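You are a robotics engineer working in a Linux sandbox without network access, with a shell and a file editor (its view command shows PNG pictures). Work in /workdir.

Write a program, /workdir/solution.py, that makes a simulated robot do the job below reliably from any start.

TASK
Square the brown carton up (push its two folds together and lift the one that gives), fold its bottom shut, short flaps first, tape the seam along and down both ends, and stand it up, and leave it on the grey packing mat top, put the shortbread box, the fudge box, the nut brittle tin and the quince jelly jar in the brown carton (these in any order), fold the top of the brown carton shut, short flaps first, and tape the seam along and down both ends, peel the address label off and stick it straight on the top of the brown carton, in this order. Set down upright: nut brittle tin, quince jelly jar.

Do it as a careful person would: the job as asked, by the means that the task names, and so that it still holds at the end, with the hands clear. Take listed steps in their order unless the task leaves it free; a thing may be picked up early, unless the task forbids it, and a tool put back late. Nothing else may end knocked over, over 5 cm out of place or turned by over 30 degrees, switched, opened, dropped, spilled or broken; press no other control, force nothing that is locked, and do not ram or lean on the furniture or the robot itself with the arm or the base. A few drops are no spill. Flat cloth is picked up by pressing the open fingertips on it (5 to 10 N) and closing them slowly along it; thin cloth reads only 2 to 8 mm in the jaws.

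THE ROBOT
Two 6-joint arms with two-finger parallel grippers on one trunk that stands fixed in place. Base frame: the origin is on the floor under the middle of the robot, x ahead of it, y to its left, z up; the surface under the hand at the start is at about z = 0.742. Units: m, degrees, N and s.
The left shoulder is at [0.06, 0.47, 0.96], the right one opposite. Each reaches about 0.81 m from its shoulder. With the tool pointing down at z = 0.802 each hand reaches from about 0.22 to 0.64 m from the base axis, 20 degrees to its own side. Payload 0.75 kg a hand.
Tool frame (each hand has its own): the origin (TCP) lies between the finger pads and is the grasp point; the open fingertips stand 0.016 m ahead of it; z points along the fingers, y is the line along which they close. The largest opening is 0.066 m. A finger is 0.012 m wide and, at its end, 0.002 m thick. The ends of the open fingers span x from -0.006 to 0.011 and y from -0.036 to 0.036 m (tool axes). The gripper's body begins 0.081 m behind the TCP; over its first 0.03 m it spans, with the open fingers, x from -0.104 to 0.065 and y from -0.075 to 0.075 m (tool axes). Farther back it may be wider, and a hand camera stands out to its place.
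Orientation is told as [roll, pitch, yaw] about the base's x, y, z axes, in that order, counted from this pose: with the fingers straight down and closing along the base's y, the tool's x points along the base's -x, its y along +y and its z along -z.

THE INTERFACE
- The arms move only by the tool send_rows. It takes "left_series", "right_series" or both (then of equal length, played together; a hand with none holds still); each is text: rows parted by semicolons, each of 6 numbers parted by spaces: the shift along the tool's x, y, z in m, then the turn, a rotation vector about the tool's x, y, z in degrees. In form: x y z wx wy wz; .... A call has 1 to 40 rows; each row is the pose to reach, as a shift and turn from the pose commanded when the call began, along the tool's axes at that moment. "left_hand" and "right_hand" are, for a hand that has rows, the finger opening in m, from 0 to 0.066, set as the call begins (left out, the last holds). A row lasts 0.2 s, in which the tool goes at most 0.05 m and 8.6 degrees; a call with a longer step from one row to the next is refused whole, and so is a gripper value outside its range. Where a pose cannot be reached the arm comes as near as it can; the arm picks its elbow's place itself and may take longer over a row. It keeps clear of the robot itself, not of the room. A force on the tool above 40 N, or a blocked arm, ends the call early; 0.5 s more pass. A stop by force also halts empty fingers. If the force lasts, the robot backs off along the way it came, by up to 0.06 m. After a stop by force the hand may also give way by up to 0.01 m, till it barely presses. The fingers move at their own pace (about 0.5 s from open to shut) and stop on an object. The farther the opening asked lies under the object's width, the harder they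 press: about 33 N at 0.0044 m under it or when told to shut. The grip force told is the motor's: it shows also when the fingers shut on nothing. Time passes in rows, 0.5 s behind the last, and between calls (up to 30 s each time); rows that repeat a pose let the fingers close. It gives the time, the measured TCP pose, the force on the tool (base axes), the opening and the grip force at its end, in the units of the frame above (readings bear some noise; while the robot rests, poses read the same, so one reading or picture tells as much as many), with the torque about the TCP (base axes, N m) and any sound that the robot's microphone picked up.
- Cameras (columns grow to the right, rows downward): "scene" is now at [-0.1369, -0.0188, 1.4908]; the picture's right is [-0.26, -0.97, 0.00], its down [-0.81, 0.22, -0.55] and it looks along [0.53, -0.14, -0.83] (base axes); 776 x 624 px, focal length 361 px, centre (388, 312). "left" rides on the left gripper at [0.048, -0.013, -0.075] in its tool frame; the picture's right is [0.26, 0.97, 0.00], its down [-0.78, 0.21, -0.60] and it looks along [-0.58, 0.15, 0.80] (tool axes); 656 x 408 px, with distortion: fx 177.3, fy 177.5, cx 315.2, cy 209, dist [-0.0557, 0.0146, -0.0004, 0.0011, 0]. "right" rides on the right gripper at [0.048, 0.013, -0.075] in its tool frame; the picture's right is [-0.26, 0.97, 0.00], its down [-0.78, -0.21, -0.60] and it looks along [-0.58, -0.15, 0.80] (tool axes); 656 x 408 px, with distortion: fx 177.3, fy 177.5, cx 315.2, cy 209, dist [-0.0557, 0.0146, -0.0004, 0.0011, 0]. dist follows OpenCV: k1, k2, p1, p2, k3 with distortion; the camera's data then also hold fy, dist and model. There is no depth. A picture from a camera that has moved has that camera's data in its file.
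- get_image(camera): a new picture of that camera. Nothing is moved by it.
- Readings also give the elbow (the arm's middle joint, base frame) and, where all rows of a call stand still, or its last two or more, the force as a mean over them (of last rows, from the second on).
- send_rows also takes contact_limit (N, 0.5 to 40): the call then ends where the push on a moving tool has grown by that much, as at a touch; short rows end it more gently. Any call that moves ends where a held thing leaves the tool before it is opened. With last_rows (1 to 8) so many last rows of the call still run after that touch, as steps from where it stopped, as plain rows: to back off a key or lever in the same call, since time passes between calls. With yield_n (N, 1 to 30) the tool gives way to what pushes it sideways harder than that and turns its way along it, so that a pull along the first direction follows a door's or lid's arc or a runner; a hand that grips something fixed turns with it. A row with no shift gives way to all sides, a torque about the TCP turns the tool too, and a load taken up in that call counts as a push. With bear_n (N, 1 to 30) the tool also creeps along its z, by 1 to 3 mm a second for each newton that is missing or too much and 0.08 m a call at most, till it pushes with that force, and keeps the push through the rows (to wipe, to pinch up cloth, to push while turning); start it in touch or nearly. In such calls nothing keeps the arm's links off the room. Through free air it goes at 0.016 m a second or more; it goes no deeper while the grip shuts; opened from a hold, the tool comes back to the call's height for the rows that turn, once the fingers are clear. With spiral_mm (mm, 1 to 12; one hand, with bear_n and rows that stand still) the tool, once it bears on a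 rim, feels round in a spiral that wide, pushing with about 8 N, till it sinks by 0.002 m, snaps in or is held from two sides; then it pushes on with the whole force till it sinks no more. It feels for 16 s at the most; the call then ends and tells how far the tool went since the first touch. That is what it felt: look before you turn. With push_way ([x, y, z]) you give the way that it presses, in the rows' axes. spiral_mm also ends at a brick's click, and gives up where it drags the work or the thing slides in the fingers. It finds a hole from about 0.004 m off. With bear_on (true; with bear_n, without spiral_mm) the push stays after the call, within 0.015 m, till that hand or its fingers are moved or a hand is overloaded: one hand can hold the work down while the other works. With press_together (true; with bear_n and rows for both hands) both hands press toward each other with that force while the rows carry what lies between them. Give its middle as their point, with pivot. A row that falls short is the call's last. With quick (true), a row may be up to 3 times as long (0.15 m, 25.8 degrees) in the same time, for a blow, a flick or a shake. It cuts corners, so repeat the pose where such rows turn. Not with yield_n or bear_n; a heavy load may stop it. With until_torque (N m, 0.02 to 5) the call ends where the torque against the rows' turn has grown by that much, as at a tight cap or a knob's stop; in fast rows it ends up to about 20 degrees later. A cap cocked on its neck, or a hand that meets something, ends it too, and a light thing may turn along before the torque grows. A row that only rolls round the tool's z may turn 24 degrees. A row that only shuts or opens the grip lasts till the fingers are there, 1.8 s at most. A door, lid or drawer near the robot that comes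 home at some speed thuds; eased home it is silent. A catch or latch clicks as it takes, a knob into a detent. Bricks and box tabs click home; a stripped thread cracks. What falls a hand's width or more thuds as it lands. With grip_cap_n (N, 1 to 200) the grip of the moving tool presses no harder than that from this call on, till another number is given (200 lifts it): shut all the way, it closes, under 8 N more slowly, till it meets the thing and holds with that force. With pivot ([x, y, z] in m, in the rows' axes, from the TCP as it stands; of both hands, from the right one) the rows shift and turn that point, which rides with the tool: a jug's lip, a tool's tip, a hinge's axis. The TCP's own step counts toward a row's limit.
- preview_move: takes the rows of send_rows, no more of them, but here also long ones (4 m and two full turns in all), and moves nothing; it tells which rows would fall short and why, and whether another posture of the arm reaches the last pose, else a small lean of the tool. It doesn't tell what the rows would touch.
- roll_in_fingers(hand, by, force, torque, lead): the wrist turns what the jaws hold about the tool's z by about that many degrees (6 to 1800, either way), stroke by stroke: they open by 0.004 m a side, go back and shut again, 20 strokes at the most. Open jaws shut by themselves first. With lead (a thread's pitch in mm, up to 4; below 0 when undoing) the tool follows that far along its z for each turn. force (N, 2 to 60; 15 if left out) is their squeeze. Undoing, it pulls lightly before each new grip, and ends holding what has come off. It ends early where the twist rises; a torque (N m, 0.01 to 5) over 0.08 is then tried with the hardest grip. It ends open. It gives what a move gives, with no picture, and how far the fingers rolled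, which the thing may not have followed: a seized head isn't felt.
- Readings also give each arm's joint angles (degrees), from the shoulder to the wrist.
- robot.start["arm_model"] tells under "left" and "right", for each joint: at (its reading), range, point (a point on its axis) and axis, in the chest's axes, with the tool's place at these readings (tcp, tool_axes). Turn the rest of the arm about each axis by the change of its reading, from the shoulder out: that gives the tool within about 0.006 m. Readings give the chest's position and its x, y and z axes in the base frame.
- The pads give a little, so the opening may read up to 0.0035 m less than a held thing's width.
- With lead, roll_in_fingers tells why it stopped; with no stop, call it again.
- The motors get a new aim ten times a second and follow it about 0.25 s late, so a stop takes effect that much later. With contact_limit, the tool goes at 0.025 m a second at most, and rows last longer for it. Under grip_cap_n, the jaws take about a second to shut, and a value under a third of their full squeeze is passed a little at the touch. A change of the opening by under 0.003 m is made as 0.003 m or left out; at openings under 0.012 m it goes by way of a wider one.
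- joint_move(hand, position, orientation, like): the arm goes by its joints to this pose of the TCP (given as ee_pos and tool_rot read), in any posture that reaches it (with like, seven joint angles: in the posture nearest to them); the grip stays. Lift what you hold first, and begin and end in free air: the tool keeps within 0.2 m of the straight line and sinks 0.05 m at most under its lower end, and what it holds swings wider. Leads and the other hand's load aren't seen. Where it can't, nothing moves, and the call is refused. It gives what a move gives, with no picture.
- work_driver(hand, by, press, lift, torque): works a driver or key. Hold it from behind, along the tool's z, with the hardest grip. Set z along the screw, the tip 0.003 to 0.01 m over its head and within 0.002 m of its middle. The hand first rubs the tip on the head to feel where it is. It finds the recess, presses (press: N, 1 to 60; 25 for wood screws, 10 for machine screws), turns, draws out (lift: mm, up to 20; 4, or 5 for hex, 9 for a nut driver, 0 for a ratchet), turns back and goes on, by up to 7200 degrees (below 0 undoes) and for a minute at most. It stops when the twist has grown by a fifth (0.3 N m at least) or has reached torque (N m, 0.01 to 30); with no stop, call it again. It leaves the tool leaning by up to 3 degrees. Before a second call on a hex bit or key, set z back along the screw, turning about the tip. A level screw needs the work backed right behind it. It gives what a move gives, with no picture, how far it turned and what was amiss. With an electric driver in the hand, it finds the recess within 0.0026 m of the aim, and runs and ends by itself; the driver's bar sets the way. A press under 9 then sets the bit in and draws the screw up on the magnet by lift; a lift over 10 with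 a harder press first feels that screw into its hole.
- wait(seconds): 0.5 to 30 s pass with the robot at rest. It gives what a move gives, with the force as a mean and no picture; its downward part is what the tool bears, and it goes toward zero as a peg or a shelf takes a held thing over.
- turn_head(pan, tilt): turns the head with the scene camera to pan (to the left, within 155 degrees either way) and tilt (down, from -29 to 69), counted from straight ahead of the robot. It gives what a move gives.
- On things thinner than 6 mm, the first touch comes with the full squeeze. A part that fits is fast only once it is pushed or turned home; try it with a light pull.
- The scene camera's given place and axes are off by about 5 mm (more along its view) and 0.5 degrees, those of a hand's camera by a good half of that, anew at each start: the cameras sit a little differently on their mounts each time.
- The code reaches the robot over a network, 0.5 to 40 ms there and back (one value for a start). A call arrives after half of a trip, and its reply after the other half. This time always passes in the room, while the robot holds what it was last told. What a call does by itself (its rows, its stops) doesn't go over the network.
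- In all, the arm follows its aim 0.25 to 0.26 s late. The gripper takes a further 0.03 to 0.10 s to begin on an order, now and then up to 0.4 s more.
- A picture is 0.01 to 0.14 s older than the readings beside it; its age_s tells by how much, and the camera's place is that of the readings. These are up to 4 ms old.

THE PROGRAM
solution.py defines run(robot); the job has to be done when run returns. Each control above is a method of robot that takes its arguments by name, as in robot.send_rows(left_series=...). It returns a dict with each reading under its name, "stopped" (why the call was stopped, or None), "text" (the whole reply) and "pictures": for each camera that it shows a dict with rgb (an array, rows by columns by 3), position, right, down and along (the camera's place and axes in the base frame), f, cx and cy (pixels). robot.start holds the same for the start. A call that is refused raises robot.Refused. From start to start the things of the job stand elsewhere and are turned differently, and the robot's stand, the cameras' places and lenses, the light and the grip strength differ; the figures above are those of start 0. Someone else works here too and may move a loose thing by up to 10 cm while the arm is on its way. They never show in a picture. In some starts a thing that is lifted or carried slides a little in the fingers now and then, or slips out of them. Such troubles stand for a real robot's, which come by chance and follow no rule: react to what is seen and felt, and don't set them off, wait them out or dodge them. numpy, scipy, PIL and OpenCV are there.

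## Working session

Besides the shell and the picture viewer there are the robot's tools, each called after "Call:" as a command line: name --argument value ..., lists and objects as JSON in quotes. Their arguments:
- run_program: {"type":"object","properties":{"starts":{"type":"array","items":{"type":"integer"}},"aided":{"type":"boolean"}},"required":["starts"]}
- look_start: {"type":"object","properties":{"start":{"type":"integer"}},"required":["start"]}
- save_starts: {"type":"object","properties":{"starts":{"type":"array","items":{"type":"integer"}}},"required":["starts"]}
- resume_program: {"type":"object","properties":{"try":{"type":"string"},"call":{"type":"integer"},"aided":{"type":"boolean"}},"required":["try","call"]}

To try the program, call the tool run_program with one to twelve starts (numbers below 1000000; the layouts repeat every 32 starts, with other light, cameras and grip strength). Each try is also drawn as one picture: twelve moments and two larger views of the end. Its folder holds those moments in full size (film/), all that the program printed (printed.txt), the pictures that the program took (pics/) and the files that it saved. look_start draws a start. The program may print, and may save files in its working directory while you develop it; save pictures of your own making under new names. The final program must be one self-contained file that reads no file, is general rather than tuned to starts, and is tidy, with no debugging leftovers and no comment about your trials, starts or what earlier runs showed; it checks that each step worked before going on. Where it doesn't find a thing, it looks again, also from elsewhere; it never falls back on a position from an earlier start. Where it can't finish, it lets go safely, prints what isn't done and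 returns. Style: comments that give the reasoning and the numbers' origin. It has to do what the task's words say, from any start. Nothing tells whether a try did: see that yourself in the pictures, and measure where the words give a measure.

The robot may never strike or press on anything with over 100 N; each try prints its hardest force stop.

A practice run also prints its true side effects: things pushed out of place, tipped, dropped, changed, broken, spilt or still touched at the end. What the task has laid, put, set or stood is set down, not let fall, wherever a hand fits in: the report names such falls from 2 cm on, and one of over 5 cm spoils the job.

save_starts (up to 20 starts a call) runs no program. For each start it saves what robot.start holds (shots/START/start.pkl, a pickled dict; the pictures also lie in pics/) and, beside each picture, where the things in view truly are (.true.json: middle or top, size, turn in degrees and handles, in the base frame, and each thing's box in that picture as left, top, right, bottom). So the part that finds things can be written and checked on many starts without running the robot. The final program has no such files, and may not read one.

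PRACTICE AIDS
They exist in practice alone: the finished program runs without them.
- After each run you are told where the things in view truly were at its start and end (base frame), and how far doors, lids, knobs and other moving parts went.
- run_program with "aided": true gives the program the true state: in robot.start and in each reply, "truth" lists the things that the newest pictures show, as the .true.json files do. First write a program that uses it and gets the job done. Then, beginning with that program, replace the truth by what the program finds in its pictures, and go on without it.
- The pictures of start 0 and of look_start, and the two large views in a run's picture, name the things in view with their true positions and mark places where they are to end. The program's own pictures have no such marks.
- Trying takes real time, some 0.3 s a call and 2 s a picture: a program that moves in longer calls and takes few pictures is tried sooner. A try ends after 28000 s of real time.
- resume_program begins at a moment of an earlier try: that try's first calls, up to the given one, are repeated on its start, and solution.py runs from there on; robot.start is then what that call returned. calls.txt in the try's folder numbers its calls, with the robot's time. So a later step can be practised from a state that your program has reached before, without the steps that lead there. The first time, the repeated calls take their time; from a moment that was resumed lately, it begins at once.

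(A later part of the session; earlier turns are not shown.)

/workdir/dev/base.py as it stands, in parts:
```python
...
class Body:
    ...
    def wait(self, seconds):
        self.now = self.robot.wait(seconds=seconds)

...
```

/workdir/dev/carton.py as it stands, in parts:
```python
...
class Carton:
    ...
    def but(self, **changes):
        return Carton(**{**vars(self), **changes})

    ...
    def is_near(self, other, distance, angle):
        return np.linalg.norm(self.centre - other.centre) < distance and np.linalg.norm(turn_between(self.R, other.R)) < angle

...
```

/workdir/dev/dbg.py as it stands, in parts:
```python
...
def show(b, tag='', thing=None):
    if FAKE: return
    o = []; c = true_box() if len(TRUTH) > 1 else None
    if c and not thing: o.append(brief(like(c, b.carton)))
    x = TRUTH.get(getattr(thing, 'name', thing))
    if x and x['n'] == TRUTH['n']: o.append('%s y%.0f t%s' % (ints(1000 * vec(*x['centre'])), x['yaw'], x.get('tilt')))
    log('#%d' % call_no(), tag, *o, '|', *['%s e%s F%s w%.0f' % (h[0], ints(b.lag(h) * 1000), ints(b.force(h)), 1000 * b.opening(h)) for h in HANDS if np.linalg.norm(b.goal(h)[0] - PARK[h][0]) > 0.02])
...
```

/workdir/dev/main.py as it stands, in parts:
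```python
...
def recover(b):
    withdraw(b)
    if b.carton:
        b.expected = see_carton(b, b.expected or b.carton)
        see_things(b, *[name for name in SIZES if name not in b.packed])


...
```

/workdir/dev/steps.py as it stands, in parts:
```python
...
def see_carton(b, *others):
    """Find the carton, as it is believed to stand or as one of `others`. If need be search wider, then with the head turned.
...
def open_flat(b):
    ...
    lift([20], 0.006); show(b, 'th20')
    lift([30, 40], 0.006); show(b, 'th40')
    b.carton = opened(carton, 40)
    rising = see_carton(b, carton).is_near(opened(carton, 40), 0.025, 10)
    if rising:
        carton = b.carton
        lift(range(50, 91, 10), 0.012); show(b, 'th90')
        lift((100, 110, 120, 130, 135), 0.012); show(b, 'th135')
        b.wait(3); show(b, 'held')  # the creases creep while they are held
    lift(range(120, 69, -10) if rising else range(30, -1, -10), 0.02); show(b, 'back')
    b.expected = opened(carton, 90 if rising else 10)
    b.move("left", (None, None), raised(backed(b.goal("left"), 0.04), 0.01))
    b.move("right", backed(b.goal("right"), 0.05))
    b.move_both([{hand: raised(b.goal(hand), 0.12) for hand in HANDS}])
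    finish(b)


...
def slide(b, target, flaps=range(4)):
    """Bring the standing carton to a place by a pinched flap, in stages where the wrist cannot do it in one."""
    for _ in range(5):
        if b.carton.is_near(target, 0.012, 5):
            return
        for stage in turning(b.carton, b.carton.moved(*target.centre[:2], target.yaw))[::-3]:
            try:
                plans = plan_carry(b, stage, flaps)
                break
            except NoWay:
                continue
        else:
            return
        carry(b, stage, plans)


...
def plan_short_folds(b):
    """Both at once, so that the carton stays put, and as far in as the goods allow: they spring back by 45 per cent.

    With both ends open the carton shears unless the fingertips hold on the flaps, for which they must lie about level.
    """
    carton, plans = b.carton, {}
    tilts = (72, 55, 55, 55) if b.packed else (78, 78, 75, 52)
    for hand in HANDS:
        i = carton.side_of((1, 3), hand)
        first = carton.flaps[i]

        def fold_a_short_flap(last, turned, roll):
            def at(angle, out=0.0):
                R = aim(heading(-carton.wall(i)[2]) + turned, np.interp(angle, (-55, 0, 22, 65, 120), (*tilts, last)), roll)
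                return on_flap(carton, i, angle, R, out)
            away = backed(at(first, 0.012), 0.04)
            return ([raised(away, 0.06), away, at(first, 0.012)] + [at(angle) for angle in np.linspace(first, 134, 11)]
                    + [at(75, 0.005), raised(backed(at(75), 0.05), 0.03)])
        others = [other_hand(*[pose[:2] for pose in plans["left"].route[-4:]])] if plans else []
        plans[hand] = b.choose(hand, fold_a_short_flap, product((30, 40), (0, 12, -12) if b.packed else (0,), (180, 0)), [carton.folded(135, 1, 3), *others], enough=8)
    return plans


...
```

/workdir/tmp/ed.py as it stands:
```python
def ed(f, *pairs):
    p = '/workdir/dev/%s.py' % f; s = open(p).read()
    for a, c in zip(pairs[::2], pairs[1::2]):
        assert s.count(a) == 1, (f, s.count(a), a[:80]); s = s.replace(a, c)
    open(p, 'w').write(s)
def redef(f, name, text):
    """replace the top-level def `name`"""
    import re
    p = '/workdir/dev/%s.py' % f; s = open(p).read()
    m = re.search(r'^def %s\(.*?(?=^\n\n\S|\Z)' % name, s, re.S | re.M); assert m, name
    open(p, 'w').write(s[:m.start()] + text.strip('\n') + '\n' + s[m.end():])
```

```bash
cd /workdir; sed -n '/MARK 3/,$p' runs/072_start10/log.txt | cut -c1-150 | head -16; sed -n '/STUCK/,$p' runs/072_start3/log.txt | sed -E 's/([^0-9])0\./\1./g; s/\[ +/[/g; s/ +\]/]/g; s/ +/ /g' | grep -v "thing" | cut -c1-160 | sed -n '8,40p'; grep -B6 -A3 "STUCK" runs/072_start0/log.txt | cut -c1-160 | head -12
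```

```text
=== MARK 3 stand it bottom up call 103 t 138 real 358
PLACE room 6 nr 3 c[460 -160 867] yaw-95 zt0 sk91 f[0 0 0 0 0 0 0 0]
r carry_the_carton room 14 [2, 15, 1, 20] [70 16 118 -84 68 46] 
#105 SEE c[520 -207 820] yaw-112 zt90 sk91 f[0 0 0 0 0 0 0 0] shown 0.20 err[-2 -7 0 0 6] f[0 0 1 -1]
#106 astride c[524 -199 820] yaw-112 zt90 sk85 f[0 0 -1 1 1 -0 0 0] | r e[-0 1 2] F[-2 -4 3] w50
#107 grip c[521 -198 825] yaw-113 zt86 sk83 f[0 0 -10 1 1 -0 0 0] | r e[2 -0 4] F[0 2 -3] w3
#108 over c[462 -155 879] yaw-95 zt177 sk97 f[0 -0 1 0 -2 0 0 1] | r e[-1 -0 -2] F[-11 -5 -4] w2
#109 down c[465 -156 869] yaw-95 zt0 sk83 f[0 0 -0 1 1 -0 0 0] | r e[0 -1 -0] F[11 6 2] w2
#113 SEE c[467 -157 867] yaw-94 zt0 sk83 f[0 0 6 0 0 0 0 0] shown 0.25 err[4 0 -1 1 0] f[-0 0 6 -1]
=== MARK 4 fold the bottom's short flaps call 114 t 158 real 406
PLACE room 8 nr 10 c[460 -160 867] yaw-90 zt0 sk83 f[0 0 6 0 0 0 0 0]
l fold_a_short_flap room -180 None None 
STUCK 114 fold the bottom's short flaps the left hand has no way to fold a short flap
#116 SEE c[467 -157 867] yaw-94 zt0 sk83 f[0 0 6 0 0 0 0 0] shown 0.24 err[4 0 -1 1 0] f[-0 0 6 -1]
#117 thing nut brittle tin [425 3 0] score 1.02 err[-1 0 0]
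#117 thing quince jelly jar [425 105 0] score 1.03 err[-0 0 0]
#143 over c[462 -102 877] yaw-90 zt1 sk81 f[-2 4 -1 -0 -0 0 0 0] | r e[0 -2 -1] F[-5 -7 -3] w2
#144 down c[461 -100 869] yaw-90 zt1 sk81 f[1 4 -1 -0 -0 0 0 0] | r e[-1 -0 -0] F[-6 -6 -2] w2
#148 SEE c[462 -98 867] yaw-90 zt0 sk81 f[2 4 -0 -0 0 0 0 0] shown .27 err[4 -1 -1 -0 0] f[1 0 1 -0]
l fold_a_short_flap room 8 [40, 0, 180] [23 30 81 84 72 72] 
r fold_a_short_flap room 8 [40, 0, 180] [-0 9 113 84 76 60] 
#151 SEE c[462 -98 867] yaw-90 zt0 sk81 f[2 4 -0 -0 0 0 0 0] shown .27 err[4 -1 -1 -0 0] f[1 0 1 -0]
#152 beside c[460 -100 868] yaw-90 zt0 sk81 f[1 4 -1 -0 -0 0 0 0] | l e[-1 -2 0] F[-6 4 2] w40 r e[1 1 2] F[-4 -1 1] w40
#153 half c[464 -99 868] yaw-74 zt0 sk65 f[-14 40 -18 33 -0 0 0 0] | l e[22 19 9] F[-6 14 9] w40 r e[13 -12 16] F[-6 -10 18] w40
STOP 154 stopped in row 10 (right hand): the force on the tool passed its limit at 45 N (the readings are from after th
STUCK 154 fold the bottom's short flaps stopped in row 10 (right hand): the force on the tool passed its limit at 45 N (the readings are from after the stop); t
#164 SEE c[469 -81 867] yaw-74 zt0 sk78 f[-7 75 -8 73 0 0 0 0] shown .23 err[2 0 -1 -1 0] f[2 46 10 40]
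=== MARK 5 shut and tape the bottom call 166 t 279 real 663
#169 recheck tape gun [511 -398 5] score .28 err[-2 0 -0]
#173 grip c[469 -85 868] yaw-73 zt0 sk78 f[-8 29 -18 33 -0 -1 0 0] | r e[-1 1 0] F[1 -0 5] w22
PLACE room 17 nr 1 c[450 -110 867] yaw-20 zt0 sk78 f[-7 75 -8 73 0 0 0 0]
r carry_the_carton room 23 [0, 0, 1, 0] [51 24 54 -4 96 124] 
#179 SEE c[470 -82 867] yaw-74 zt0 sk78 f[-7 73 -8 73 0 0 0 0] shown .25 err[3 -0 -1 -0 0] f[1 45 5 51]
#180 astride c[469 -85 868] yaw-73 zt0 sk78 f[-8 29 -13 21 1 -1 0 0] | r e[1 -1 -0] F[1 2 1] w50
#181 grip c[471 -85 868] yaw-74 zt0 sk78 f[-7 29 -13 21 1 -1 0 0] | r e[1 -2 -3] F[-0 1 3] w2
#182 over c[452 -113 878] yaw-20 zt1 sk78 f[-9 29 -13 21 0 -1 0 0] | r e[1 0 -2] F[-5 -4 -3] w2
#183 down c[452 -114 869] yaw-20 zt1 sk78 f[-7 29 -13 21 0 -1 0 0] | r e[-0 0 -0] F[-6 -3 -2] w2
#187 SEE c[450 -114 867] yaw-19 zt0 sk78 f[-3 71 -12 72 0 0 0 0] shown .23 err[1 -1 -1 1 0] f[4 42 1 51]
r crease_a_flap room 16 [28, 1] [31 40 39 13 76 -28] 
#189 SEE c[453 -114 867] yaw-20 zt0 sk78 f[-3 30 -13 75 0 0 0 0] shown .26 err[4 -1 -1 0 -0] f[4 2 -0 54]
#191 in c[459 -118 873] yaw-21 zt3 sk78 f[-7 53 -13 21 1 -1 1 0] | r e[0 5 11] F[1 2 11] w61
#195 creased c[467 -117 876] yaw-26 zt5 sk80 f[-7 56 -13 21 1 -1 1 0] | r e[3 1 9] F[3 1 13] w56
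#200 SEE c[462 -104 867] yaw-29 zt0 sk80 f[-6 104 -12 76 0 0 0 0] shown .21 err[2 -1 -1 1 0] f[2 73 1 55]
STUCK 200 shut and tape the bottom the jaws missed the short flap
#202 SEE c[462 -103 867] yaw-29 zt0 sk79 f[-6 103 -12 76 0 0 0 0] shown .21 err[2 -1 -1 1 -1] f[2 72 1 55]
PLACE room 17 nr 0 c[462 -103 867] yaw-29 zt0 sk79 f[-6 103 -12 76 0 0 0 0]
r crease_a_flap room 17 [28, 1] [31 40 40 9 74 -20] 
#205 SEE c[462 -103 867] yaw-29 zt0 sk79 f[-6 102 -12 76 0 0 0 0] shown .21 err[1 0 -1 1 0] f[2 71 1 55]
#210 in c[516 -136 899] yaw-33 zt22 sk87 f[-7 121 -13 21 1 -1 2 0] | r e[23 -19 18] F[8 1 15] w61
l pin_the_ledge room 11 [0, 45] [74 46 69 -51 51 -2] 
#61 SEE c[477 -184 745] yaw-105 zt90 sk0 f[0 0 0 0 0 0 0 0] shown 0.20 err[2 -3 -3 -1 -2] f[-0 0 0 0]
-0.2 -0.0 0.2 0.0 -0.0 -0.2 -0.3 -0.5 0.2 mat 0.7392 ledge 0.003
#78 pin c[493 -191 748] yaw-100 zt90 sk2 f[0 0 0 0 -1 0 0 0] | l e[-4 -2 3] F[-5 11 18] w0
#79 SEE c[498 -195 745] yaw-101 zt90 sk0 f[0 0 0 0 0 0 0 0] shown 0.24 err[5 -3 -3 -1 -2] f[0 0 0 -0]
r lift_the_fold room -8 [58, 48] [-5 3 144 113 38 126] <- finger tape gun at 0/18
STUCK 79 square the carton up the right hand has no way to lift the fold
#85 SEE c[502 -197 745] yaw-100 zt90 sk0 f[0 0 0 0 0 0 0 0] shown 0.28 err[5 -3 -3 -1 -2] f[0 0 0 -0]
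#86 thing nut brittle tin [407 70 0] score 0.98 err[2 1 0]
#86 thing quince jelly jar [452 229 0] score 0.95 err[4 -0 0]
--
#173 SEE c[442 -99 867] yaw-90 zt0 sk81 f[-1 -0 3 2 0 0 0 0] shown 0.27 err[5 -1 -1 -1 0] f[0 -0 3 1]
```

```bash
cd /workdir/tmp && cat > p.py <<'EOF'
from ed import *
ed('steps', "b.wait(3); show(b, 'held')  # the creases", "b.wait(10); show(b, 'held')  # the creases",
'tilts = (72, 55, 55, 55) if b.packed else (78, 78, 75, 52)', 'tilts = (72, 55, 55, 42) if b.packed else (82, 82, 82, 52)',
'(-55, 0, 22, 65, 120), (*tilts, last)', '(-55, 0, 42, 80, 120), (*tilts, last)',
'for which they must lie about level.', 'for which they must lie within 12 degrees of level.',
'''    for _ in range(5):
        if b.carton.is_near(target, 0.012, 5):
            return
        for stage''', '''    for done in range(5):
        if target is b.carton or done and b.carton.is_near(target, 0.012, 5):
            return
        for stage''')
ed('main', 'b.expected = see_carton(b, b.expected or b.carton)', '''expected = b.expected or b.carton
        b.expected = see_carton(b, expected, b.carton.but(flaps=(b.carton.flaps + expected.flaps) / 2))''')
EOF
python3 p.py; cd ..; ./mk; time ./fk
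```

```text
0: fake 0 ok: calls 467 time 802  | mv 7 carry 6 drag 1 low: lift_the_fold:1  
1: fake 1 ok: calls 488 time 839  | mv 9 carry 6 drag 1 low:  
2: fake 2 ok: calls 464 time 795  | mv 8 carry 6 drag 0 low:  
3: fake 3 ok: calls 470 time 804  | mv 8 carry 6 drag 1 low:  
4: fake 4 ok: calls 456 time 785  | mv 7 carry 6 drag 1 low:  
5: fake 5 ok: calls 447 time 774  | mv 6 carry 6 drag 1 low:  
6: fake 6 ok: calls 469 time 803  | mv 8 carry 6 drag 1 low:  
7: fake 7 ok: calls 469 time 803  | mv 8 carry 6 drag 1 low:  
8: fake 8 ok: calls 461 time 792  | mv 7 carry 6 drag 1 low:  
9: fake 9 ok: calls 469 time 804  | mv 8 carry 6 drag 1 low:  
10: fake 10 ok: calls 441 time 773  | mv 6 carry 7 drag 1 low:  
11: fake 11 ok: calls 447 time 776  | mv 6 carry 6 drag 1 low:  
12: fake 12 ok: calls 469 time 804  | mv 8 carry 6 drag 1 low:  
13: fake 13 ok: calls 444 time 776  | mv 6 carry 6 drag 1 low:  
14: fake 14 ok: calls 478 time 819  | mv 8 carry 6 drag 1 low:  
15: fake 15 ok: calls 443 time 775  | mv 6 carry 7 drag 1 low:  
16: fake 16 ok: calls 477 time 820  | mv 8 carry 6 drag 1 low:  
17: fake 17 ok: calls 469 time 803  | mv 8 carry 6 drag 1 low:  
18: fake 18 ok: calls 459 time 795  | mv 8 carry 6 drag 1 low:  
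19: fake 19 ok: calls 469 time 807  | mv 8 carry 6 drag 1 low:  
20: fake 20 ok: calls 461 time 795  | mv 7 carry 6 drag 1 low:  
21: fake 21 ok: calls 457 time 790  | mv 7 carry 6 drag 1 low:  
22: fake 22 ok: calls 469 time 805  | mv 8 carry 6 drag 1 low:  
23: fake 23 ok: calls 475 time 819  | mv 8 carry 6 drag 1 low:  
24: Could not open its top: there is no place from which to go on with the carton. fake 24 ok: calls 202 time 354  | mv 0 carry 3 drag 1 low: pin_the_ledge:1  
25: fake 25 ok: calls 469 time 802  | mv 8 carry 6 drag 1 low:  
26: fake 26 ok: calls 481 time 821  | mv 9 carry 6 drag 1 low:  
27: fake 27 ok: calls 469 time 806  | mv 8 carry 6 drag 1 low:  
28: fake 28 ok: calls 470 time 801  | mv 8 carry 6 drag 1 low:  
29: Could not shut and tape the bottom: there is no place from which to go on with the carton. fake 29 ok: calls 77 time 128  | mv 1 carry 1 drag 1 low:  
30: fake 30 ok: calls 437 time 762  | mv 6 carry 6 drag 1 low:  
31: fake 31 ok: calls 478 time 822  | mv 8 carry 6 drag 1 low:  
real	2m17.360s
user	4m20.178s
sys	0m2.069s
```

```bash
cd /workdir; (sleep 200; top -b -n 2 -d 20 | grep -A14 "^top" | tail -16 > tmp/top.txt) > /dev/null 2>&1 &
```

```text
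(no output)
```

Call:
run_program --starts '[3,5,14,10]' --aided true

```text
start 3: the program ran to its end; ended at 608 s after 354 calls; force stops 0; side effects: none; picture: runs/074_start3/film.png
truly, at the start (base frame, m): grey packing mat top top [0.46, -0.11, 0.741], turned -90.0 degrees; shortbread box middle [0.375, 0.25, 0.76], turned -2.0 degrees; brown carton inside top [0.415, -0.035, 0.82], turned -90.0 degrees; fudge box middle [0.316, 0.156, 0.758], turned 25.0 degrees; nut brittle tin middle [0.424, 0.127, 0.771], turned -161.0 degrees; quince jelly jar middle [0.48, 0.274, 0.769], turned -54.0 degrees; address label middle [0.58, 0.2, 0.815], turned -90.0 degrees; brown carton front bottom flap middle [0.371, -0.035, 0.743], turned to 0.0 degrees (shut 90.0, open 0.0); brown carton left bottom flap middle [0.375, 0.0, 0.75], turned to 0.0 degrees (shut 90.0, open 0.0); brown carton back bottom flap middle [0.371, -0.185, 0.752], turned to 0.0 degrees (shut 90.0, open 0.0); brown carton left wall middle [0.46, 0.0, 0.75], turned to 2.0 degrees (shut 90.0, open 0.0); brown carton back wall middle [0.46, -0.185, 0.752], turned to 178.0 degrees (shut 90.0, open 0.0); label feeder middle [0.606, 0.2, 0.777], turned -90.0 degrees; brown carton left top flap middle [0.545, 0.0, 0.75], turned to 0.0 degrees (shut 90.0, open 0.0); brown carton front top flap middle [0.549, -0.035, 0.743], turned to 0.0 degrees (shut 90.0, open 0.0); brown carton back top flap middle [0.549, -0.185, 0.752], turned to 0.0 degrees (shut 90.0, open 0.0)
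truly, at the end (base frame, m): brown carton middle [0.383, -0.265, 0.868], turned -17.0 degrees; grey packing mat top top [0.46, -0.11, 0.741], turned -90.0 degrees; shortbread box middle [0.375, 0.25, 0.76], turned -2.0 degrees; brown carton inside top [0.405, -0.192, 0.913], turned -17.0 degrees; fudge box middle [0.316, 0.156, 0.758], turned 25.0 degrees; nut brittle tin middle [0.428, 0.155, 0.771], turned -160.0 degrees; quince jelly jar middle [0.48, 0.274, 0.769], turned -54.0 degrees; address label middle [0.58, 0.2, 0.815], turned -90.0 degrees; brown carton front bottom flap middle [0.391, -0.236, 0.942], turned to 52.3 degrees (shut 90.0, open 0.0); brown carton left bottom flap middle [0.331, -0.169, 0.905], turned to 104.8 degrees (shut 90.0, open 0.0); brown carton right bottom flap middle [0.474, -0.214, 0.905], turned to 104.4 degrees (shut 90.0, open 0.0); yellow dot key middle [0.322, -0.705, 0.749], turned 0.0 degrees; brown carton front top flap middle [0.383, -0.264, 0.779], turned to 1.5 degrees (shut 90.0, open 0.0); brown carton left wall middle [0.296, -0.159, 0.868], turned to 91.4 degrees (shut 90.0, open 0.0); blue dot key middle [0.38, -0.705, 0.749], turned 0.0 degrees; red tape gun middle [0.488, -0.428, 0.769], turned 29.0 degrees
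truly, parts that move: brown carton front bottom flap turns from 90 (shut) to 0 (open) degrees: 0 at the start, -2.1 to 90.9 on the way, 52.3 at the end; brown carton left bottom flap turns from 90 (shut) to 0 (open) degrees: 0 at the start, 0 to 172 on the way, 104.8 at the end; brown carton back bottom flap turns from 90 (shut) to 0 (open) degrees: 0 at the start, -10.9 to 17.3 on the way, 13.7 at the end; brown carton left wall turns from 90 (shut) to 0 (open) degrees: 2 at the start, 2 to 91.7 on the way, 91.4 at the end; brown carton back wall turns from 90 (shut) to 0 (open) degrees: 178 at the start, 45 to 178 on the way, 88.6 at the end; brown carton left top flap turns from 90 (shut) to 0 (open) degrees: 0 at the start, 0 to 0 on the way, -0 at the end; brown carton front top flap turns from 90 (shut) to 0 (open) degrees: 0 at the start, -1.4 to 2 on the way, 1.5 at the end; brown carton back top flap turns from 90 (shut) to 0 (open) degrees: 0 at the start, -2.5 to 1.4 on the way, -2.4 at the end
Could not shut and tape the bottom: a long flap jams.
Could not shut and tape the bottom: a long flap jams.
Could not shut and tape the bottom: a long flap jams.
Could not shut and tape the bottom: a long flap still stands open.

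start 5: the program ran to its end; ended at 581 s after 356 calls; force stops 1, the hardest at 40 N; side effects: none; picture: runs/074_start5/film.png
truly, at the start (base frame, m): brown carton middle [0.388, -0.182, 0.743], turned -89.0 degrees; grey packing mat top top [0.41, -0.21, 0.741], turned -90.0 degrees; shortbread box middle [0.321, 0.166, 0.76], turned -1.0 degrees; brown carton inside top [0.344, -0.182, 0.82], turned -89.0 degrees; fudge box middle [0.301, 0.055, 0.758], turned 0.0 degrees; nut brittle tin middle [0.448, 0.05, 0.771], turned -94.0 degrees; quince jelly jar middle [0.452, 0.125, 0.769], turned 65.0 degrees; address label middle [0.625, 0.087, 0.815], turned -88.0 degrees; brown carton back wall middle [0.391, -0.331, 0.752], turned to 178.0 degrees (shut 90.0, open 0.0); brown carton back bottom flap middle [0.302, -0.333, 0.752], turned to 0.0 degrees (shut 90.0, open 0.0); brown carton back top flap middle [0.48, -0.33, 0.752], turned to 0.0 degrees (shut 90.0, open 0.0); brown carton left wall middle [0.387, -0.146, 0.75], turned to 2.0 degrees (shut 90.0, open 0.0); brown carton front bottom flap middle [0.299, -0.183, 0.743], turned to 0.0 degrees (shut 90.0, open 0.0); brown carton front top flap middle [0.477, -0.18, 0.743], turned to 0.0 degrees (shut 90.0, open 0.0); brown carton left bottom flap middle [0.303, -0.148, 0.75], turned to 0.0 degrees (shut 90.0, open 0.0); brown carton left top flap middle [0.472, -0.145, 0.75], turned to 0.0 degrees (shut 90.0, open 0.0)
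truly, at the end (base frame, m): brown carton middle [0.399, -0.256, 0.868], turned -14.0 degrees; grey packing mat top top [0.41, -0.21, 0.741], turned -90.0 degrees; shortbread box middle [0.321, 0.166, 0.76], turned -1.0 degrees; brown carton inside top [0.417, -0.181, 0.913], turned -14.0 degrees; fudge box middle [0.301, 0.055, 0.758], turned 0.0 degrees; nut brittle tin middle [0.462, 0.085, 0.771], turned -92.0 degrees; quince jelly jar middle [0.453, 0.132, 0.769], turned 71.0 degrees; address label middle [0.626, 0.088, 0.815], turned -88.0 degrees; brown carton front bottom flap middle [0.401, -0.245, 0.955], turned to 16.5 degrees (shut 90.0, open 0.0); brown carton back bottom flap middle [0.442, -0.112, 0.957], turned to 4.9 degrees (shut 90.0, open 0.0); brown carton back wall middle [0.443, -0.108, 0.868], turned to 92.7 degrees (shut 90.0, open 0.0); brown carton left bottom flap middle [0.348, -0.165, 0.905], turned to 105.1 degrees (shut 90.0, open 0.0); brown carton right bottom flap middle [0.494, -0.199, 0.905], turned to 104.9 degrees (shut 90.0, open 0.0); brown carton right wall middle [0.529, -0.209, 0.868], turned to 87.3 degrees (shut 90.0, open 0.0); brown carton left wall middle [0.312, -0.155, 0.868], turned to 87.3 degrees (shut 90.0, open 0.0); brown carton front top flap middle [0.399, -0.255, 0.779], turned to 1.5 degrees (shut 90.0, open 0.0)
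truly, parts that move: brown carton back wall turns from 90 (shut) to 0 (open) degrees: 178 at the start, 45 to 178 on the way, 92.7 at the end; brown carton back bottom flap turns from 90 (shut) to 0 (open) degrees: 0 at the start, -11.8 to 17.5 on the way, 4.9 at the end; brown carton back top flap turns from 90 (shut) to 0 (open) degrees: 0 at the start, -0.4 to 1.4 on the way, 0.2 at the end; brown carton left wall turns from 90 (shut) to 0 (open) degrees: 2 at the start, 2 to 135 on the way, 87.3 at the end; brown carton front bottom flap turns from 90 (shut) to 0 (open) degrees: 0 at the start, -2.7 to 38.2 on the way, 16.5 at the end; brown carton front top flap turns from 90 (shut) to 0 (open) degrees: 0 at the start, -1.3 to 2 on the way, 1.5 at the end; brown carton left bottom flap turns from 90 (shut) to 0 (open) degrees: 0 at the start, 0 to 172 on the way, 105.1 at the end; brown carton left top flap turns from 90 (shut) to 0 (open) degrees: 0 at the start, 0 to 0 on the way, 0 at the end
Could not square the carton up: stopped in row 9 (right hand): the force on the tool passed its limit at 40 N (the readings are from after the stop); the commanded pose is now the measured one.
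Could not shut and tape the bottom: a long flap jams.
Could not shut and tape the bottom: a long flap jams.
Could not shut and tape the bottom: a long flap jams.
Could not shut and tape the bottom: a long flap jams.

start 14: the program ran to its end; ended at 600 s after 347 calls; force stops 0; side effects: none; picture: runs/074_start14/film.png
truly, at the start (base frame, m): brown carton middle [0.41, 0.015, 0.743], turned -90.0 degrees; grey packing mat top top [0.41, -0.06, 0.741], turned -90.0 degrees; shortbread box middle [0.325, 0.3, 0.76], turned -2.0 degrees; brown carton inside top [0.365, 0.015, 0.82], turned -90.0 degrees; fudge box middle [0.285, 0.201, 0.758], turned 89.0 degrees; nut brittle tin middle [0.405, 0.205, 0.771], turned -90.0 degrees; quince jelly jar middle [0.435, 0.3, 0.769], turned -90.0 degrees; address label middle [0.53, 0.25, 0.815], turned -90.0 degrees; brown carton front bottom flap middle [0.321, 0.015, 0.743], turned to 0.0 degrees (shut 90.0, open 0.0); brown carton back bottom flap middle [0.321, -0.135, 0.752], turned to 0.0 degrees (shut 90.0, open 0.0); brown carton left bottom flap middle [0.325, 0.05, 0.75], turned to 0.0 degrees (shut 90.0, open 0.0); brown carton back wall middle [0.41, -0.135, 0.752], turned to 178.0 degrees (shut 90.0, open 0.0); brown carton left wall middle [0.41, 0.05, 0.75], turned to 2.0 degrees (shut 90.0, open 0.0); brown carton front top flap middle [0.499, 0.015, 0.743], turned to 0.0 degrees (shut 90.0, open 0.0); brown carton left top flap middle [0.495, 0.05, 0.75], turned to 0.0 degrees (shut 90.0, open 0.0); brown carton back top flap middle [0.499, -0.135, 0.752], turned to 0.0 degrees (shut 90.0, open 0.0)
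truly, at the end (base frame, m): brown carton middle [0.385, -0.213, 0.868], turned -26.0 degrees; grey packing mat top top [0.41, -0.06, 0.741], turned -90.0 degrees; shortbread box middle [0.325, 0.3, 0.76], turned -2.0 degrees; brown carton inside top [0.419, -0.145, 0.913], turned -26.0 degrees; fudge box middle [0.285, 0.201, 0.758], turned 89.0 degrees; nut brittle tin middle [0.405, 0.205, 0.771], turned -90.0 degrees; quince jelly jar middle [0.435, 0.3, 0.769], turned -90.0 degrees; address label middle [0.53, 0.25, 0.815], turned -90.0 degrees; brown carton front bottom flap middle [0.389, -0.205, 0.956], turned to 13.9 degrees (shut 90.0, open 0.0); brown carton back bottom flap middle [0.458, -0.079, 0.957], turned to 1.3 degrees (shut 90.0, open 0.0); brown carton back wall middle [0.459, -0.079, 0.868], turned to 92.5 degrees (shut 90.0, open 0.0); brown carton left bottom flap middle [0.354, -0.114, 0.905], turned to 105.1 degrees (shut 90.0, open 0.0); brown carton right bottom flap middle [0.489, -0.178, 0.905], turned to 104.7 degrees (shut 90.0, open 0.0); brown carton left wall middle [0.322, -0.096, 0.868], turned to 87.5 degrees (shut 90.0, open 0.0); brown carton right wall middle [0.522, -0.196, 0.868], turned to 87.5 degrees (shut 90.0, open 0.0); brown carton front top flap middle [0.385, -0.212, 0.779], turned to 1.6 degrees (shut 90.0, open 0.0)
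truly, parts that move: brown carton front bottom flap turns from 90 (shut) to 0 (open) degrees: 0 at the start, -7.9 to 34 on the way, 13.9 at the end; brown carton back bottom flap turns from 90 (shut) to 0 (open) degrees: 0 at the start, -11.4 to 14.4 on the way, 1.3 at the end; brown carton left bottom flap turns from 90 (shut) to 0 (open) degrees: 0 at the start, 0 to 172 on the way, 105.1 at the end; brown carton back wall turns from 90 (shut) to 0 (open) degrees: 178 at the start, 45 to 178 on the way, 92.5 at the end; brown carton left wall turns from 90 (shut) to 0 (open) degrees: 2 at the start, 2 to 135 on the way, 87.5 at the end; brown carton front top flap turns from 90 (shut) to 0 (open) degrees: 0 at the start, -1.4 to 1.8 on the way, 1.6 at the end; brown carton left top flap turns from 90 (shut) to 0 (open) degrees: 0 at the start, 0 to 0 on the way, -0 at the end; brown carton back top flap turns from 90 (shut) to 0 (open) degrees: 0 at the start, 0 to 1.5 on the way, 0.3 at the end
Could not shut and tape the bottom: a long flap jams.
Could not shut and tape the bottom: a long flap jams.
Could not shut and tape the bottom: a long flap jams.
Could not shut and tape the bottom: a long flap jams.

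start 10: the program ran to its end; ended at 606 s after 352 calls; force stops 0; side effects: none; picture: runs/074_start10/film.png
truly, at the start (base frame, m): grey packing mat top top [0.41, -0.26, 0.741], turned -90.0 degrees; shortbread box middle [0.312, 0.126, 0.76], turned 4.0 degrees; brown carton inside top [0.399, -0.2, 0.82], turned -122.0 degrees; fudge box middle [0.33, 0.014, 0.758], turned -28.0 degrees; nut brittle tin middle [0.428, 0.003, 0.771], turned 180.0 degrees; quince jelly jar middle [0.428, 0.105, 0.769], turned -176.0 degrees; address label middle [0.551, 0.042, 0.815], turned -95.0 degrees; brown carton left wall middle [0.455, -0.194, 0.75], turned to 2.0 degrees (shut 90.0, open 0.0); brown carton back wall middle [0.356, -0.351, 0.752], turned to 178.0 degrees (shut 90.0, open 0.0); brown carton front bottom flap middle [0.361, -0.177, 0.743], turned to 0.0 degrees (shut 90.0, open 0.0); brown carton left bottom flap middle [0.383, -0.149, 0.75], turned to 0.0 degrees (shut 90.0, open 0.0); brown carton front top flap middle [0.511, -0.272, 0.743], turned to 0.0 degrees (shut 90.0, open 0.0); brown carton left top flap middle [0.527, -0.24, 0.75], turned to 0.0 degrees (shut 90.0, open 0.0); brown carton back bottom flap middle [0.281, -0.303, 0.752], turned to 0.0 degrees (shut 90.0, open 0.0); brown carton back top flap middle [0.431, -0.398, 0.752], turned to 0.0 degrees (shut 90.0, open 0.0); label feeder middle [0.577, 0.04, 0.777], turned -95.0 degrees
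truly, at the end (base frame, m): brown carton middle [0.39, -0.214, 0.868], turned -14.0 degrees; grey packing mat top top [0.41, -0.26, 0.741], turned -90.0 degrees; shortbread box middle [0.312, 0.126, 0.76], turned 4.0 degrees; brown carton inside top [0.408, -0.139, 0.913], turned -14.0 degrees; fudge box middle [0.33, 0.014, 0.758], turned -28.0 degrees; nut brittle tin middle [0.429, 0.004, 0.771], turned 179.0 degrees; quince jelly jar middle [0.428, 0.105, 0.769], turned -176.0 degrees; address label middle [0.551, 0.043, 0.815], turned -95.0 degrees; brown carton front bottom flap middle [0.392, -0.204, 0.956], turned to 14.6 degrees (shut 90.0, open 0.0); brown carton back bottom flap middle [0.432, -0.072, 0.956], turned to 8.1 degrees (shut 90.0, open 0.0); brown carton back wall middle [0.433, -0.066, 0.868], turned to 92.7 degrees (shut 90.0, open 0.0); brown carton right bottom flap middle [0.485, -0.157, 0.905], turned to 104.8 degrees (shut 90.0, open 0.0); brown carton left bottom flap middle [0.338, -0.123, 0.905], turned to 105.0 degrees (shut 90.0, open 0.0); brown carton right wall middle [0.52, -0.167, 0.868], turned to 87.3 degrees (shut 90.0, open 0.0); brown carton left wall middle [0.303, -0.113, 0.868], turned to 87.3 degrees (shut 90.0, open 0.0); brown carton front top flap middle [0.39, -0.213, 0.779], turned to 0.3 degrees (shut 90.0, open 0.0)
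truly, parts that move: brown carton left wall turns from 90 (shut) to 0 (open) degrees: 2 at the start, 2 to 135 on the way, 87.3 at the end; brown carton back wall turns from 90 (shut) to 0 (open) degrees: 178 at the start, 45 to 178 on the way, 92.7 at the end; brown carton front bottom flap turns from 90 (shut) to 0 (open) degrees: 0 at the start, -9.5 to 35.3 on the way, 14.6 at the end; brown carton left bottom flap turns from 90 (shut) to 0 (open) degrees: 0 at the start, 0 to 172 on the way, 105 at the end; brown carton front top flap turns from 90 (shut) to 0 (open) degrees: 0 at the start, -1.2 to 3.8 on the way, 0.3 at the end; brown carton left top flap turns from 90 (shut) to 0 (open) degrees: 0 at the start, 0 to 0 on the way, 0 at the end; brown carton back bottom flap turns from 90 (shut) to 0 (open) degrees: 0 at the start, -10 to 21.8 on the way, 8.1 at the end; brown carton back top flap turns from 90 (shut) to 0 (open) degrees: 0 at the start, -0.2 to 1.3 on the way, 0.6 at the end
Could not shut and tape the bottom: a long flap jams.
Could not shut and tape the bottom: a long flap jams.
Could not shut and tape the bottom: a long flap jams.
Could not shut and tape the bottom: a long flap jams.
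```

```bash
cd /workdir; ls; cat tmp/top.txt | head -30; wc -l dev/*.py
```

```text
__pycache__
dev
fk
lg
mk
old
pics
runs
shots
solution.py
start0
tmp
--
top - 10:03:10 up 10:36,  0 users,  load average: 0.13, 0.39, 0.44
Tasks: 96 total, 1 running, 95 sleep, 0 d-sleep, 0 stopped, 0 zombie
%Cpu(s):  2.5 us,  1.1 sy,  0.0 ni, 95.0 id,  0.0 wa,  0.0 hi,  0.1 si,  1.4 st 
MiB Mem :   3984.7 total,   2943.1 free,    840.6 used,    438.0 buff/cache     
MiB Swap:      0.0 total,      0.0 free,      0.0 used.   3144.1 avail Mem 

  PID USER      PR  NI    VIRT    RES    SHR S  %CPU  %MEM     TIME+ COMMAND
16950 agent     20   0  568208 176472  57420 S   1.3   4.3   0:02.13 python3.13
  438 root      20   0   22860  16428   5644 S   1.0   0.4   4:26.41 python3.13
16946 agent     20   0  572388 180620  57400 S   0.9   4.4   0:02.07 python3.13
16926 agent     20   0  568208 176316  57284 S   0.8   4.3   0:02.19 python3.13
16934 agent     20   0  564160 172356  57496 S   0.8   4.2   0:02.08 python3.13
    1 root      10 -10   72380  18852   9928 S   0.7   0.5   1:56.20 process_a+
 9369 root      20   0       0      0      0 I   0.3   0.0   0:40.60 kdamond.0
16064 root      20   0       0      0      0 I   0.2   0.0   0:00.39 kworker/1+
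   559 dev/base.py
   112 dev/carton.py
   150 dev/dbg.py
    43 dev/dbgrun.py
    41 dev/fake.py
   123 dev/find.py
   193 dev/main.py
   211 dev/pack.py
   286 dev/see.py
   833 dev/steps.py
   210 dev/thing.py
    13 dev/x1.py
    23 dev/x2.py
  2797 total
```

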